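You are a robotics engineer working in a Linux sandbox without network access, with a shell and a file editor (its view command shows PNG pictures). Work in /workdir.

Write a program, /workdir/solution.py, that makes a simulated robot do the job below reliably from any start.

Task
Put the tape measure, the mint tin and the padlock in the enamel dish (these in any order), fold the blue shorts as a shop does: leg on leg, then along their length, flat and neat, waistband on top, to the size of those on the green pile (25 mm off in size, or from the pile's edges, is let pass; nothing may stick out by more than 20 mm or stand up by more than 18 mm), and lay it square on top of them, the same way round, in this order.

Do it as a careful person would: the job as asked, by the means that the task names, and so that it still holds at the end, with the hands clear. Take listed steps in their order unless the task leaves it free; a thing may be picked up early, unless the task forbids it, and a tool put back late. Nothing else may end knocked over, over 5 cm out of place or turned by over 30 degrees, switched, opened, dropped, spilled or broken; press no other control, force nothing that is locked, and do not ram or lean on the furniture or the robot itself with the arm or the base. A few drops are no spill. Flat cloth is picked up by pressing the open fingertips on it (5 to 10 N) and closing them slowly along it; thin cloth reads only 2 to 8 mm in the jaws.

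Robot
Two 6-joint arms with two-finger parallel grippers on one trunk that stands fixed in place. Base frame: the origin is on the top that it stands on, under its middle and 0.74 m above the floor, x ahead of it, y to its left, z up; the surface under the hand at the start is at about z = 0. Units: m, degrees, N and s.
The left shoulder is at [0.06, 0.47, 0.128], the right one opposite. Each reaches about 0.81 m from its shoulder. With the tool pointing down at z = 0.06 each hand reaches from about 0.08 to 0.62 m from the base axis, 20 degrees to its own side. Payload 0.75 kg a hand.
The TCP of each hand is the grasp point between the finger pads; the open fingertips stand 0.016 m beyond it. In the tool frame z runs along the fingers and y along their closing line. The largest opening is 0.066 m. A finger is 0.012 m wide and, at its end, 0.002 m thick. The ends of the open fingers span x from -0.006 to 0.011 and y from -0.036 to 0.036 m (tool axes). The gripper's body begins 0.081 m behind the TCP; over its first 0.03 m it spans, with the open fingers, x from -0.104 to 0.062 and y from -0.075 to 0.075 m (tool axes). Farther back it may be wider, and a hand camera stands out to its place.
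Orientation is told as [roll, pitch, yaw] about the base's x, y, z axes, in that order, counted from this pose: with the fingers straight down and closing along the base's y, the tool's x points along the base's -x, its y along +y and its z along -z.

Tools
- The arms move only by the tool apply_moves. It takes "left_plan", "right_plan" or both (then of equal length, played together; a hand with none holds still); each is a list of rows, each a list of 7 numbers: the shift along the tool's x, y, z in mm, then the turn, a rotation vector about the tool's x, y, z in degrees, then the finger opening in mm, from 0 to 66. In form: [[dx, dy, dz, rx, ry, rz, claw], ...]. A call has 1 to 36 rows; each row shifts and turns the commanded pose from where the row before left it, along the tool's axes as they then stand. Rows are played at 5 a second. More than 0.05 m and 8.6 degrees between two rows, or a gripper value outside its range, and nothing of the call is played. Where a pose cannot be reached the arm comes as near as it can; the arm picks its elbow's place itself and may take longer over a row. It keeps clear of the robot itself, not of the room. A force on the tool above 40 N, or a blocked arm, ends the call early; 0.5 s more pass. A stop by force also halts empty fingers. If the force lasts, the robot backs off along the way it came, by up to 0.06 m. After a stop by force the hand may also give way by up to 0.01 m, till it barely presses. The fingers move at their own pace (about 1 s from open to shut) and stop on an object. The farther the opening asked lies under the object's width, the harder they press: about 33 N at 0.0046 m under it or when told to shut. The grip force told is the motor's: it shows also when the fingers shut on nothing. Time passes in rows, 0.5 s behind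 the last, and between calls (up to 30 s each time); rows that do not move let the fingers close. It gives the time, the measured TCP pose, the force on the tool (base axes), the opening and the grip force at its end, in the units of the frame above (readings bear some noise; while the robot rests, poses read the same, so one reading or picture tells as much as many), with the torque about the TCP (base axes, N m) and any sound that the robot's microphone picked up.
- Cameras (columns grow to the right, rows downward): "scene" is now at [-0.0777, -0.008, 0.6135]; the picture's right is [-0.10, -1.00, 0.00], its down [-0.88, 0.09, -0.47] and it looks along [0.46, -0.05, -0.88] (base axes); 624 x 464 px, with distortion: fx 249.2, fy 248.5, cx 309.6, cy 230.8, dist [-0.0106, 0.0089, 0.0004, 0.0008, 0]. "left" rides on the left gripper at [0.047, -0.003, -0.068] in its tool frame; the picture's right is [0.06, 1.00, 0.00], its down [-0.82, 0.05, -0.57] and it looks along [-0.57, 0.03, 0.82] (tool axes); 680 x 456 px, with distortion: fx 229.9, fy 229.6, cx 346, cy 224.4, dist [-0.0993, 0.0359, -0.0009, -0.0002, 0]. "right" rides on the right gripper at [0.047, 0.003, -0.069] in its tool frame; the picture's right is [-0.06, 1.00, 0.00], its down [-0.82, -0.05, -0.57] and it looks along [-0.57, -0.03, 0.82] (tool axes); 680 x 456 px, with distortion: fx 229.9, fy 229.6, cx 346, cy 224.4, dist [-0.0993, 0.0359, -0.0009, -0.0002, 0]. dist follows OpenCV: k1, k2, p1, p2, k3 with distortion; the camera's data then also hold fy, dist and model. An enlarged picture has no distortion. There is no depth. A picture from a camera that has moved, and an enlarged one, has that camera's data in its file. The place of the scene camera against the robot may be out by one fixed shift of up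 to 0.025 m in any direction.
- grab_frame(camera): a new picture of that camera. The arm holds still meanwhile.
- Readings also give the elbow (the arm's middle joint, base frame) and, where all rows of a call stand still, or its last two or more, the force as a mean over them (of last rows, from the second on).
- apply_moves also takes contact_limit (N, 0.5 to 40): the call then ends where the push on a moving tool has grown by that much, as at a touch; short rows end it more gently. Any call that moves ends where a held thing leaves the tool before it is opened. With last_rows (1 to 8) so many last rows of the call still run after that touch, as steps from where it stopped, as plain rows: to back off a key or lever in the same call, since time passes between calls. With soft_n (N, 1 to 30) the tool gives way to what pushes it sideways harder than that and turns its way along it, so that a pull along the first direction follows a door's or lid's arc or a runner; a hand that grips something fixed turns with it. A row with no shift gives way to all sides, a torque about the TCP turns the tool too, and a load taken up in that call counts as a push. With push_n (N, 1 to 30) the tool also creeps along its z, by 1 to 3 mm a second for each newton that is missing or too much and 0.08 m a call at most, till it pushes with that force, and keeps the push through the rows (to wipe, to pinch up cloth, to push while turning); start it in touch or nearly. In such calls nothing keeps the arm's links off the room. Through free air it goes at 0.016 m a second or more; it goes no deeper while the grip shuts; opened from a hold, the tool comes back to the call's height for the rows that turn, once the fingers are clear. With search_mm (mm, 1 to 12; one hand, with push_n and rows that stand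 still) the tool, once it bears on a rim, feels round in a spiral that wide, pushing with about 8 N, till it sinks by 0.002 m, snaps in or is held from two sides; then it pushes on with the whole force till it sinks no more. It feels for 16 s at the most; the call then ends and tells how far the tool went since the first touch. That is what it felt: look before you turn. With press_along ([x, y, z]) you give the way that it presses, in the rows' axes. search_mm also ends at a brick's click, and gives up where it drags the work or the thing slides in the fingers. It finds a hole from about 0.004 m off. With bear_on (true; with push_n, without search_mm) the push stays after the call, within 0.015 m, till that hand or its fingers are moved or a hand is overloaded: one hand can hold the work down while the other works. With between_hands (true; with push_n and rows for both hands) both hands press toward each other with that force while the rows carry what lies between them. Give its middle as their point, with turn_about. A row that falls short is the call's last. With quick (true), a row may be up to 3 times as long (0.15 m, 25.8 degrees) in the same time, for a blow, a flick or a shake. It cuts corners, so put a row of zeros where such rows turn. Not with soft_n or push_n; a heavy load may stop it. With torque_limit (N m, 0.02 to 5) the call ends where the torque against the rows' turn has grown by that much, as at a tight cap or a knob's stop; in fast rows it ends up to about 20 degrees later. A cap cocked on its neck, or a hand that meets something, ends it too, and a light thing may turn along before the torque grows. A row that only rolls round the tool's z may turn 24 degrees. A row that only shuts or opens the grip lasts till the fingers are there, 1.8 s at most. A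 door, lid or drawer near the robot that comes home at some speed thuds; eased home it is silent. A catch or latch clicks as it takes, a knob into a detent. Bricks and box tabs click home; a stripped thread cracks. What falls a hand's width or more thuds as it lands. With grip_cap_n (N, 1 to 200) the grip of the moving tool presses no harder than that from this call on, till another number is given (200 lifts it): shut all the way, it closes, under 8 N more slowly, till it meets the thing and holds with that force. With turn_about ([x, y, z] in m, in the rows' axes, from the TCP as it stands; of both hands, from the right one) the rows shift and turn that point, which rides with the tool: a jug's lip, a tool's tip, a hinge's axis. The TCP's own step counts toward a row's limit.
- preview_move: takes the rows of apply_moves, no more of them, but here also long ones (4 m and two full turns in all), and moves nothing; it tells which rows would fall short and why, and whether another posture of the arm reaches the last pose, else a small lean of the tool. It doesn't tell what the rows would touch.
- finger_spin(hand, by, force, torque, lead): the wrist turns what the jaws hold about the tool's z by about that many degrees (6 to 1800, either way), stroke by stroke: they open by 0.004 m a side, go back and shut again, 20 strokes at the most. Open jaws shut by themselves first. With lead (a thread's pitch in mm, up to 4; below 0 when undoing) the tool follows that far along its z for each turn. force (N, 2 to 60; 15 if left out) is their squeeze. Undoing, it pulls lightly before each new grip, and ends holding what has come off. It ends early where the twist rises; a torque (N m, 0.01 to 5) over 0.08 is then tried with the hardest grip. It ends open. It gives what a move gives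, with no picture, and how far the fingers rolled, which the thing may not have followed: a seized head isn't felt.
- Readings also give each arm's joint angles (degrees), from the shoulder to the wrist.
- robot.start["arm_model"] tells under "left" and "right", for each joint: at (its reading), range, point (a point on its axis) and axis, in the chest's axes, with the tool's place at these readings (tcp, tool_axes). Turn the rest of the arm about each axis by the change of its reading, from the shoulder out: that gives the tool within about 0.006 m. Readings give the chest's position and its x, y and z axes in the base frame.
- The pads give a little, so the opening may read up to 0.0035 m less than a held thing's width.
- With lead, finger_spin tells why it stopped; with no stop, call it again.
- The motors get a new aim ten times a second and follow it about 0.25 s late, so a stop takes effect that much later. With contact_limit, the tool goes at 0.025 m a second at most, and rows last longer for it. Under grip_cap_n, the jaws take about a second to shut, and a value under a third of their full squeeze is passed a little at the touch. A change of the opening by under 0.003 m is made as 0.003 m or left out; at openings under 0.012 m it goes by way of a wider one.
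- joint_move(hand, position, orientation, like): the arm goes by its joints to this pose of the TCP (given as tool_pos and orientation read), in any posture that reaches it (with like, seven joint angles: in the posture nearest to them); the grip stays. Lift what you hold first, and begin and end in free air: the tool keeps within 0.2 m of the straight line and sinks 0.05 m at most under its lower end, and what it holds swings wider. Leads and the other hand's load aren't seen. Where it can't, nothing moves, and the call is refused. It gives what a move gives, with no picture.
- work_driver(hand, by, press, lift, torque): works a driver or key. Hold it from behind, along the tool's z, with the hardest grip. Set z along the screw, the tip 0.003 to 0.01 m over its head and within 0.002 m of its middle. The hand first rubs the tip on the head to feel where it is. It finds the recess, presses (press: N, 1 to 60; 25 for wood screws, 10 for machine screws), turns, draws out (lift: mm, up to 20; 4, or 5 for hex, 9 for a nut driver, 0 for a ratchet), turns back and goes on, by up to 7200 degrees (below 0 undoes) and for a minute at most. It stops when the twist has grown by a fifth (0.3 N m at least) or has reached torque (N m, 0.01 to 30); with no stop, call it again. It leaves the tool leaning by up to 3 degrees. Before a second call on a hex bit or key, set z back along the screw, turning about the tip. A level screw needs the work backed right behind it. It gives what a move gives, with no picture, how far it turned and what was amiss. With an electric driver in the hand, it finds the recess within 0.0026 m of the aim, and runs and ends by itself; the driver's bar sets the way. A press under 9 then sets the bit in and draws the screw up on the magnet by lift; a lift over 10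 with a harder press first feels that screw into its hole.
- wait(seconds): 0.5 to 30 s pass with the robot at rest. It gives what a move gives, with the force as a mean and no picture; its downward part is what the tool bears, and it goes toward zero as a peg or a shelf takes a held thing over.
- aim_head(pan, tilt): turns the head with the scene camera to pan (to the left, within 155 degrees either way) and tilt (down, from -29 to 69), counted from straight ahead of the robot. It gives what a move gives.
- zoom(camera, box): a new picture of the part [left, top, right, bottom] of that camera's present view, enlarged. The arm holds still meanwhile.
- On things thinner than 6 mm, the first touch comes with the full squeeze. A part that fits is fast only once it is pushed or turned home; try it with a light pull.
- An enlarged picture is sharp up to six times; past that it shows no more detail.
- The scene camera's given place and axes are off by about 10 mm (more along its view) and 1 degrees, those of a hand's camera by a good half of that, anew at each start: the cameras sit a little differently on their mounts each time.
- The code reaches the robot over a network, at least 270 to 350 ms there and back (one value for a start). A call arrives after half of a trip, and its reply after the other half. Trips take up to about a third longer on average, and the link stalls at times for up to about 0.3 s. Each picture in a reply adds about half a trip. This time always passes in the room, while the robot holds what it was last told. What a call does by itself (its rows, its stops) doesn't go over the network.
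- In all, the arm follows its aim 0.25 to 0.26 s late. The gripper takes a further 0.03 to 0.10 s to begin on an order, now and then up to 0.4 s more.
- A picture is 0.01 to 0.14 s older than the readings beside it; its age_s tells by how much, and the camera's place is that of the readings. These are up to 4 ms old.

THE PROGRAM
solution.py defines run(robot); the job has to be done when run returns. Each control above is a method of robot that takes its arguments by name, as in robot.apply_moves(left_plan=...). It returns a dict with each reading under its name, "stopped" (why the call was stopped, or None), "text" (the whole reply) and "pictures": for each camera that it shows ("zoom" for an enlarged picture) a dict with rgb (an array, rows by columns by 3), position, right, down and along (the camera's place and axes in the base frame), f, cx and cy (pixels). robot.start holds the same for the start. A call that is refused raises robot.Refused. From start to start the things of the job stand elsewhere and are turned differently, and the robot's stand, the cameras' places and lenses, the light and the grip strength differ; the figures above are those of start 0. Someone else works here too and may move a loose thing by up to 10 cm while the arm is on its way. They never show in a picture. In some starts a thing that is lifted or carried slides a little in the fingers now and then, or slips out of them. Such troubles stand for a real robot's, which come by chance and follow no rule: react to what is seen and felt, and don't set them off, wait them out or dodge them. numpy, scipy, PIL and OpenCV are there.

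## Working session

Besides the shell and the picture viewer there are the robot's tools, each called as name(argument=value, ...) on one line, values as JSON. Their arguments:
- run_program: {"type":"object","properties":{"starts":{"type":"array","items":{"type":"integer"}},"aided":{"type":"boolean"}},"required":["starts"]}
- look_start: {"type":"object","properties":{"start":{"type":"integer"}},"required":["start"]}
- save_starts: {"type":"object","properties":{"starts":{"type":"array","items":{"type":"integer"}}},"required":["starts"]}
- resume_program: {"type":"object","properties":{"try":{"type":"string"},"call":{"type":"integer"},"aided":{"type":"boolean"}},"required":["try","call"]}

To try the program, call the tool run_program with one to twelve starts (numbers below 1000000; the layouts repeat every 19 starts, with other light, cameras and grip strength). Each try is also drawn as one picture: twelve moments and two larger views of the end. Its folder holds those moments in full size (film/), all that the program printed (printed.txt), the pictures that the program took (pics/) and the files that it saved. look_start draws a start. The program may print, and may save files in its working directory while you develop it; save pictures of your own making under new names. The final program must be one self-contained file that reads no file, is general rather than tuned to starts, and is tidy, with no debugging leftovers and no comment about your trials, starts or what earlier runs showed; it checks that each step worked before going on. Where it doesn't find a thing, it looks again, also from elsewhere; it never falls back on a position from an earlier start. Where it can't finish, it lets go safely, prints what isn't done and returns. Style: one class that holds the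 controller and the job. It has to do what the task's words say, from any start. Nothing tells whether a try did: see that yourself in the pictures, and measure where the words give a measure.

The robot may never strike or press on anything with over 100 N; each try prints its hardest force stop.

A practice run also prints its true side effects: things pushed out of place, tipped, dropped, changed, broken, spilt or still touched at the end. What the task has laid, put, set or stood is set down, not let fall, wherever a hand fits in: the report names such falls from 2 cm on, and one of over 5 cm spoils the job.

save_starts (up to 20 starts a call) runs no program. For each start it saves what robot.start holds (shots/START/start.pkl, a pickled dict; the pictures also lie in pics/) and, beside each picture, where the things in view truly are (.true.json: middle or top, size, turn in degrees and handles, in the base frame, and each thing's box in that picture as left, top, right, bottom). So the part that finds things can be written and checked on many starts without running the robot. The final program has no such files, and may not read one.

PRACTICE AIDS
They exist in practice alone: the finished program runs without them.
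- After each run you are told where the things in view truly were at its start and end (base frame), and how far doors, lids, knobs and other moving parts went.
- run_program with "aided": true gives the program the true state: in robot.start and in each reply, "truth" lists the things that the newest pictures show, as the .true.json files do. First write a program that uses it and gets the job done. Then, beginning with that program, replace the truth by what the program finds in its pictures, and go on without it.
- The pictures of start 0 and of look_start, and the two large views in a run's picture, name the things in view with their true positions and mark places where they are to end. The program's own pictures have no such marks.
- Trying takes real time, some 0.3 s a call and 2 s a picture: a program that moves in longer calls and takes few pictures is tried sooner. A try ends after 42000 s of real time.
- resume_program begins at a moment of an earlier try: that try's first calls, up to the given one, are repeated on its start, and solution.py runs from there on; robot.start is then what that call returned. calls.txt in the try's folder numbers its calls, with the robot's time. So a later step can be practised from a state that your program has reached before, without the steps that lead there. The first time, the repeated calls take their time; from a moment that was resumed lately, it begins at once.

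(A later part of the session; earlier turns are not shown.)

View /workdir/v/a.png

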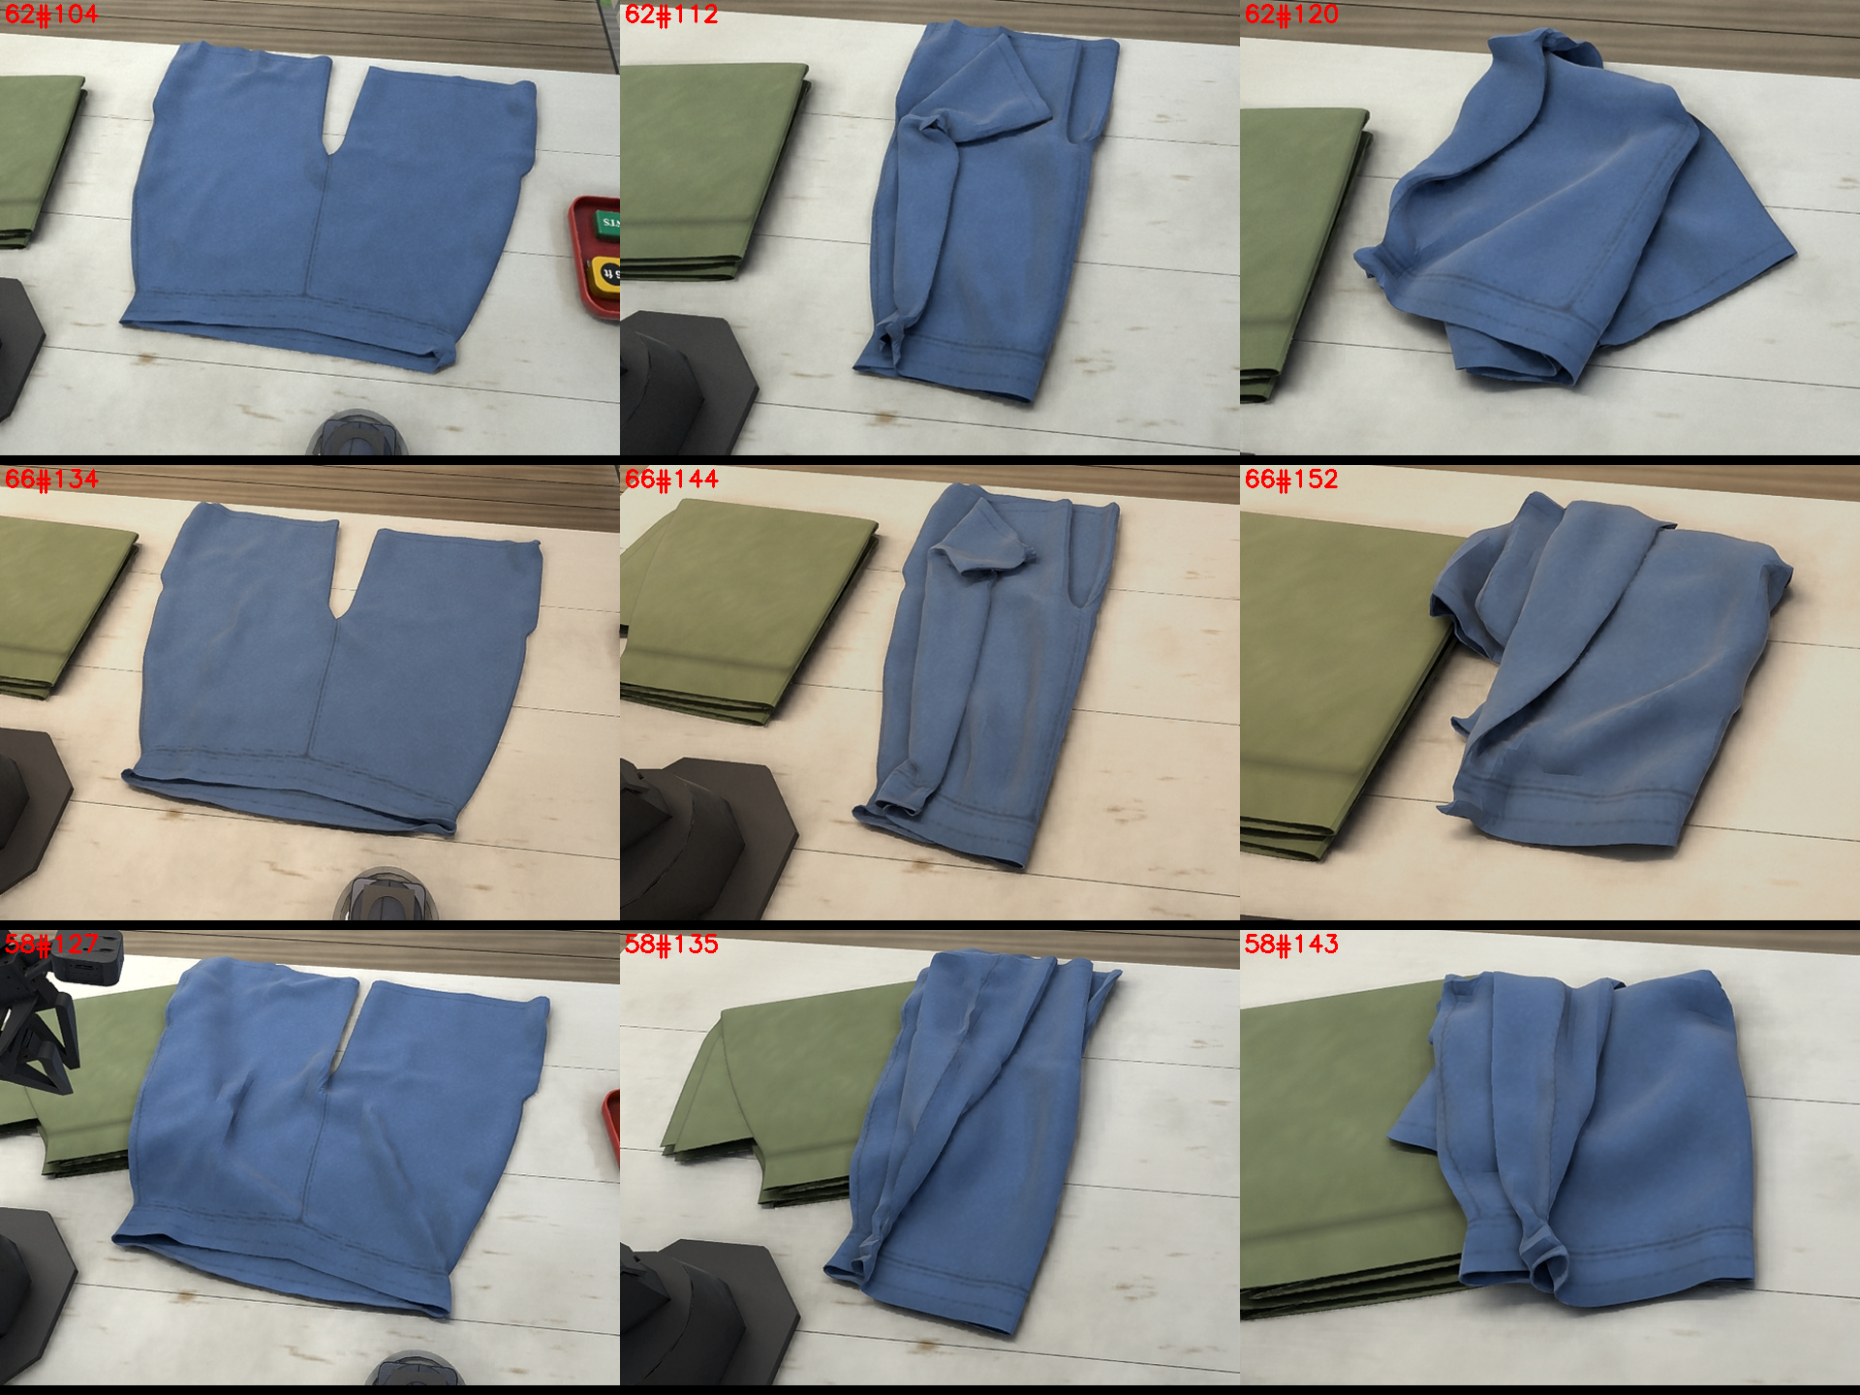

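```bash
cd /workdir && export OMP_NUM_THREADS=1 OPENBLAS_NUM_THREADS=1
for s in 58 59 66 67 75; do echo == $s; awk '/plan_landing/{f=1} f' runs/015_start$s/log.txt | grep -vE "park|scene.png|fits" | cut -c1-200; done
```

```text
== 58
  > plan_landing [] (array([0.2297, 0.1051]), 5)
#136 253.4|4034 pinch l p=[0.404 0.361 0.052] e=[-1.  6.  1.] F=[-0.4, 4.4, 10.0] w=42.8 
#136 253.4|4034 pinch r p=[0.386 0.162 0.013] e=[ 3. -7. -5.] F=[-5.3, -8.1, 6.4] w=42.6 
#137 259.7|4693 pinch l p=[0.404 0.358 0.052] e=[-2.  3.  0.] F=[-2.4, 2.0, 9.8] w=8.5 
#137 259.7|4693 pinch r p=[0.38  0.169 0.014] e=[-2.  0. -4.] F=[-3.7, -6.7, 7.5] w=7.0 
#138 267.0|5299 carry l p=[0.47  0.354 0.056] e=[-10.   3.  -2.] F=[-6.6, 0.7, 5.8] w=8.4 
#138 267.0|5299 carry r p=[0.483 0.171 0.031] e=[-11.  -2. -19.] F=[-6.2, -7.0, 1.4] w=3.4 
#143 survey 172_zoom.png ([[0.376, 0.254, 0.001], [0.342, 0.368, 0.035], [0.236, 0.279, 0.04], [0.241, 0.218, 0.044]], [0.262, 0.124, 0.006], 0.26, 0.068)
  area 0.28
  err 0.2252299012118995
#144 280.1|5431 pinch l p=[0.395 0.334 0.061] e=[ 0.  2. -1.] F=[0.3, 0.5, 2.1] w=49.8 
#145 282.6|5513 pinch l p=[0.397 0.326 0.058] e=[ 2. -7. -4.] F=[1.8, -4.9, 9.6] w=8.0 
#146 286.5|5631 carry l p=[0.345 0.508 0.064] e=[ 2. -6. -2.] F=[4.1, -1.5, -0.1] w=6.6 
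#150 survey 180_zoom.png ([[0.34, 0.415, 0.033], [0.283, 0.528, 0.034], [0.198, 0.422, 0.044], [0.208, 0.386, 0.071]], [0.25, 0.259, 0.034], 0.27, 0.077)
  area 0.31
  err 0.019293807064769963
#151 295.7|5825 pinch l p=[0.394 0.358 0.061] e=[-1.  1. -1.] F=[0.8, 0.1, 4.5] w=48.4 
#152 298.2|5920 pinch l p=[0.395 0.358 0.059] e=[ 1.  1. -3.] F=[-0.7, 0.7, 8.1] w=8.5 
#153 299.7|5969 carry l p=[0.39  0.357 0.062] e=[ 0.  4. -4.] F=[4.0, 0.1, 1.4] w=8.1 
#157 survey 187_zoom.png ([[0.34, 0.415, 0.033], [0.283, 0.528, 0.034], [0.198, 0.422, 0.044], [0.208, 0.385, 0.07]], [0.25, 0.259, 0.033], 0.28, 0.076)
  area 0.3
STOP time
pile (array([0.259 , 0.2582]), 17.044906537854775)
== 59
  > plan_landing [] (array([0.2336, 0.105 ]), 10)
#121 209.6|3795 pinch l p=[0.418 0.4   0.051] e=[ 1.  2. -2.] F=[0.6, -0.3, 1.9] w=44.8 
#121 209.6|3795 pinch r p=[0.362 0.168 0.032] e=[ 4.  1. 13.] F=[-3.7, -6.8, 13.0] w=44.3 
#122 215.8|4421 pinch l p=[0.419 0.397 0.05 ] e=[ 3. -1. -3.] F=[1.7, -0.2, 8.5] w=6.8 
#122 215.8|4421 pinch r p=[0.352 0.171 0.03 ] e=[-7.  4. 11.] F=[0.7, 3.9, 8.7] w=4.3 
#123 223.5|5235 carry l p=[0.45  0.398 0.053] e=[-8. -4. -6.] F=[-5.6, -0.6, 3.1] w=2.3 
#123 223.5|5235 carry r p=[0.484 0.175 0.036] e=[ -9.   2. -15.] F=[-3.8, -5.3, 2.7] w=2.3 
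#128 survey 155_zoom.png ([[0.312, 0.329, 0.033], [0.321, 0.416, 0.034], [0.197, 0.267, 0.022], [0.232, 0.207, 0.034]], [0.281, 0.128, 0.005], 0.29, 0.078)
  area 0.3
  err 0.18892055127623616
#129 234.5|5381 pinch l p=[0.337 0.361 0.061] e=[ 1.  2. -1.] F=[0.7, -0.3, 1.6] w=50.3 
#130 236.9|5441 pinch l p=[0.34  0.356 0.056] e=[ 4. -3. -6.] F=[4.1, -3.9, 9.3] w=7.5 
#131 240.3|5563 carry l p=[0.36  0.508 0.062] e=[-7. -6. -4.] F=[-4.7, -3.8, 0.3] w=6.5 
#135 survey 163_zoom.png ([[0.321, 0.463, 0.033], [0.343, 0.538, 0.034], [0.192, 0.464, 0.037], [0.201, 0.406, 0.057]], [0.222, 0.284, 0.024], 0.29, 0.085)
  area 0.3
  err 0.05924502870667212
#136 253.2|5849 pinch l p=[0.47  0.374 0.062] e=[-2. -2.  1.] F=[0.6, -0.7, 2.9] w=50.5 
#137 255.2|5906 pinch l p=[0.47  0.375 0.053] e=[-2. -1. -9.] F=[0.3, -0.5, 1.3] w=0.0 
#138 258.2|5955 pinch l p=[0.458 0.377 0.065] e=[-2. -2.  3.] F=[0.1, 0.4, 2.0] w=56.0 
#139 260.2|5999 pinch l p=[0.458 0.378 0.059] e=[-2. -1. -3.] F=[0.6, 0.6, 1.9] w=0.0 
#140 263.1|6088 pinch l p=[0.447 0.379 0.066] e=[-1.  0.  4.] F=[0.8, -0.4, 1.9] w=56.0 
#141 265.3|6183 pinch l p=[0.447 0.378 0.06 ] e=[-1. -1. -2.] F=[0.4, 0.5, 8.1] w=3.1 
#142 267.3|6306 carry l p=[0.493 0.404 0.061] e=[-8. -8. -5.] F=[-5.9, -0.7, 1.1] w=1.9 
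#146 survey 175_zoom.png ([[0.321, 0.462, 0.033], [0.343, 0.538, 0.034], [0.196, 0.455, 0.049], [0.249, 0.397, 0.062]], [0.232, 0.28, 0.033], 0.29, 0.08)
  area 0.31
STOP time
pile (array([0.2502, 0.2719]), 9.415556114297416)
== 66
  > plan_landing [] (array([0.1975, 0.2248]), -15)
#145 281.5|5719 pinch l p=[0.393 0.354 0.018] e=[ 2.  1. -2.] F=[-0.9, 0.9, 5.1] w=43.9 
#145 281.5|5719 pinch r p=[0.375 0.142 0.018] e=[ 2. -2. -1.] F=[1.2, 0.2, 6.5] w=44.6 
#146 287.7|5981 pinch l p=[0.394 0.353 0.018] e=[ 2. -0. -3.] F=[0.3, 0.0, 7.9] w=5.4 
#146 287.7|5981 pinch r p=[0.368 0.147 0.017] e=[-4.  2. -2.] F=[-4.8, -6.3, 8.6] w=5.8 
#147 295.0|6255 carry l p=[0.512 0.387 0.051] e=[-8.  3. -7.] F=[-4.1, 1.8, -0.2] w=2.2 
#147 295.0|6255 carry r p=[0.465 0.185 0.031] e=[ -6.  -3. -19.] F=[-5.1, -7.4, 1.2] w=3.2 
#152 survey 179_zoom.png ([[0.443, 0.371, 0.001], [0.389, 0.437, 0.055], [0.318, 0.405, 0.021], [0.235, 0.368, 0.033]], [0.246, 0.237, 0.002], 0.27, 0.069)
  area 0.28
STOP time
pile (array([0.2086, 0.4398]), -3.35643793579215)
== 67
  > plan_landing [] (array([0.1835, 0.2263]), -20)
#113 218.0|3286 pinch l p=[0.401 0.361 0.052] e=[-0.  2. -1.] F=[0.9, 0.0, 3.6] w=44.9 
#113 218.0|3286 pinch r p=[0.379 0.14  0.021] e=[ 3. -2.  2.] F=[0.8, 0.8, 8.3] w=42.0 
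#114 224.2|3714 pinch l p=[0.402 0.36  0.051] e=[ 1.  0. -2.] F=[0.6, 1.1, 7.7] w=7.9 
#114 224.2|3714 pinch r p=[0.373 0.145 0.021] e=[-4.  3.  1.] F=[-0.2, -0.1, 7.7] w=4.2 
#115 231.5|4232 carry l p=[0.511 0.361 0.052] e=[-8.  4. -6.] F=[-4.0, 1.5, 0.1] w=7.7 
#115 231.5|4232 carry r p=[0.443 0.154 0.039] e=[ -8.  -2. -15.] F=[-4.0, -7.3, 0.4] w=3.5 
#120 survey 147_zoom.png ([[0.352, 0.34, 0.035], [0.418, 0.489, 0.034], [0.253, 0.392, 0.044], [0.218, 0.303, 0.047]], [0.209, 0.264, 0.003], 0.31, 0.071)
  area 0.32
  err 0.12554546403760947
#121 243.0|4584 pinch l p=[0.372 0.383 0.061] e=[-2.  1. -1.] F=[1.7, -0.2, 2.1] w=48.2 
#122 245.5|4942 pinch l p=[0.372 0.382 0.055] e=[-1. -1. -7.] F=[-0.1, -1.0, 9.0] w=6.8 
#123 248.3|5248 carry l p=[0.34  0.491 0.067] e=[-7. -5.  1.] F=[-3.2, -2.3, -0.7] w=5.9 
#127 survey 155_zoom.png ([[0.349, 0.342, 0.033], [0.395, 0.498, 0.035], [0.227, 0.492, 0.043], [0.202, 0.41, 0.063]], [0.197, 0.347, 0.034], 0.31, 0.087)
  area 0.32
  err 0.06998782280789906
#128 256.9|5363 pinch l p=[0.414 0.446 0.063] e=[-0.  2.  1.] F=[0.9, -0.1, 2.1] w=49.9 
#129 259.3|5432 pinch l p=[0.415 0.444 0.054] e=[ 0. -1. -8.] F=[-3.2, -0.7, 14.3] w=7.7 
#130 261.1|5491 carry l p=[0.41  0.491 0.06 ] e=[-6. -6. -6.] F=[-2.2, -2.5, -0.7] w=5.3 
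#134 survey 162_zoom.png ([[0.354, 0.352, 0.033], [0.389, 0.506, 0.034], [0.22, 0.497, 0.042], [0.205, 0.412, 0.064]], [0.201, 0.349, 0.035], 0.31, 0.091)
  area 0.33
  err 0.0371975646832349
#135 269.1|5562 pinch l p=[0.395 0.472 0.063] e=[1. 1. 1.] F=[-0.8, 0.1, 6.7] w=49.7 
#136 272.1|5674 pinch l p=[0.394 0.471 0.052] e=[ -1.   0. -10.] F=[-3.0, 0.4, 14.1] w=0.0 
#137 275.3|5830 pinch l p=[0.388 0.461 0.063] e=[-0.  0.  1.] F=[0.6, 1.0, 2.4] w=56.1 
#138 281.6|6058 pinch l p=[0.387 0.456 0.056] e=[-1. -4. -6.] F=[-0.7, -1.8, 7.0] w=4.0 
#139 283.2|6136 carry l p=[0.392 0.491 0.064] e=[-4. -6. -2.] F=[-1.2, -3.1, 0.4] w=3.7 
#143 survey 172_zoom.png ([[0.357, 0.357, 0.033], [0.388, 0.507, 0.034], [0.216, 0.506, 0.05], [0.223, 0.443, 0.063]], [0.205, 0.352, 0.036], 0.29, 0.101)
  area 0.34
STOP time
pile (array([0.1716, 0.3487]), -21.231086382916406)
== 75
  > plan_landing [] (array([0.243 , 0.1931]), -15)
#129 238.3|4194 pinch l p=[0.42  0.355 0.055] e=[2. 5. 3.] F=[-2.8, 4.5, 14.7] w=41.9 
#129 238.3|4194 pinch r p=[0.398 0.15  0.018] e=[ 5. -4. -0.] F=[-3.6, -8.6, 7.6] w=43.8 
#130 241.0|4522 pinch l p=[0.419 0.353 0.056] e=[0. 3. 4.] F=[-0.1, 2.2, 11.5] w=2.2 
#130 241.0|4522 pinch r p=[0.41  0.147 0.017] e=[18. -7. -1.] F=[0.3, -5.8, 8.7] w=0.0 
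#131 244.0|4889 pinch r p=[0.387 0.163 0.02 ] e=[-2. -1.  2.] F=[-3.6, -6.9, 8.9] w=56.0 
#132 247.0|5238 pinch r p=[0.38  0.169 0.02 ] e=[-9.  5.  2.] F=[-2.9, -5.1, 8.2] w=4.8 
#133 254.2|5445 carry l p=[0.554 0.345 0.051] e=[-8.  3. -6.] F=[-3.6, 2.1, 0.3] w=2.2 
#133 254.2|5445 carry r p=[0.499 0.16  0.034] e=[-16.   3. -17.] F=[-4.5, -5.5, 1.7] w=4.2 
#138 survey 165_zoom.png ([[0.449, 0.324, 0.027], [0.431, 0.419, 0.042], [0.301, 0.354, 0.052], [0.29, 0.225, 0.031]], [0.268, 0.196, 0.003], 0.28, 0.059)
  area 0.31
  err 0.24572645803447066
#139 266.3|5550 pinch l p=[0.425 0.351 0.06 ] e=[-1.  2. -2.] F=[0.2, 0.1, 2.0] w=48.3 
#140 269.1|5644 pinch l p=[0.425 0.345 0.053] e=[-1. -5. -9.] F=[-0.9, -1.6, 8.3] w=3.5 
#141 273.2|5866 carry l p=[0.298 0.482 0.063] e=[-0. -5. -3.] F=[4.1, -2.5, -0.9] w=3.5 
#145 survey 173_zoom.png ([[0.449, 0.325, 0.028], [0.425, 0.422, 0.034], [0.181, 0.452, 0.044], [0.203, 0.328, 0.067]], [0.21, 0.275, 0.019], 0.3, 0.083)
  area 0.34
  err 0.21664526302124412
#146 281.7|5930 pinch l p=[0.448 0.42  0.062] e=[-1.  1. -0.] F=[-0.2, -0.3, 1.2] w=48.6 
#147 284.7|6042 pinch l p=[0.449 0.417 0.054] e=[ 1. -2. -8.] F=[0.9, -1.0, 9.4] w=10.6 
#148 287.9|6230 carry l p=[0.362 0.517 0.064] e=[ 0. -2. -2.] F=[3.7, -0.9, -0.7] w=7.4 
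#152 survey 180_zoom.png ([[0.449, 0.378, 0.033], [0.358, 0.479, 0.034], [0.163, 0.433, 0.009], [0.193, 0.319, 0.061]], [0.224, 0.268, 0.017], 0.32, 0.083)
  area 0.37
STOP time
pile (array([0.2166, 0.2695]), 9.013723280384882)
```

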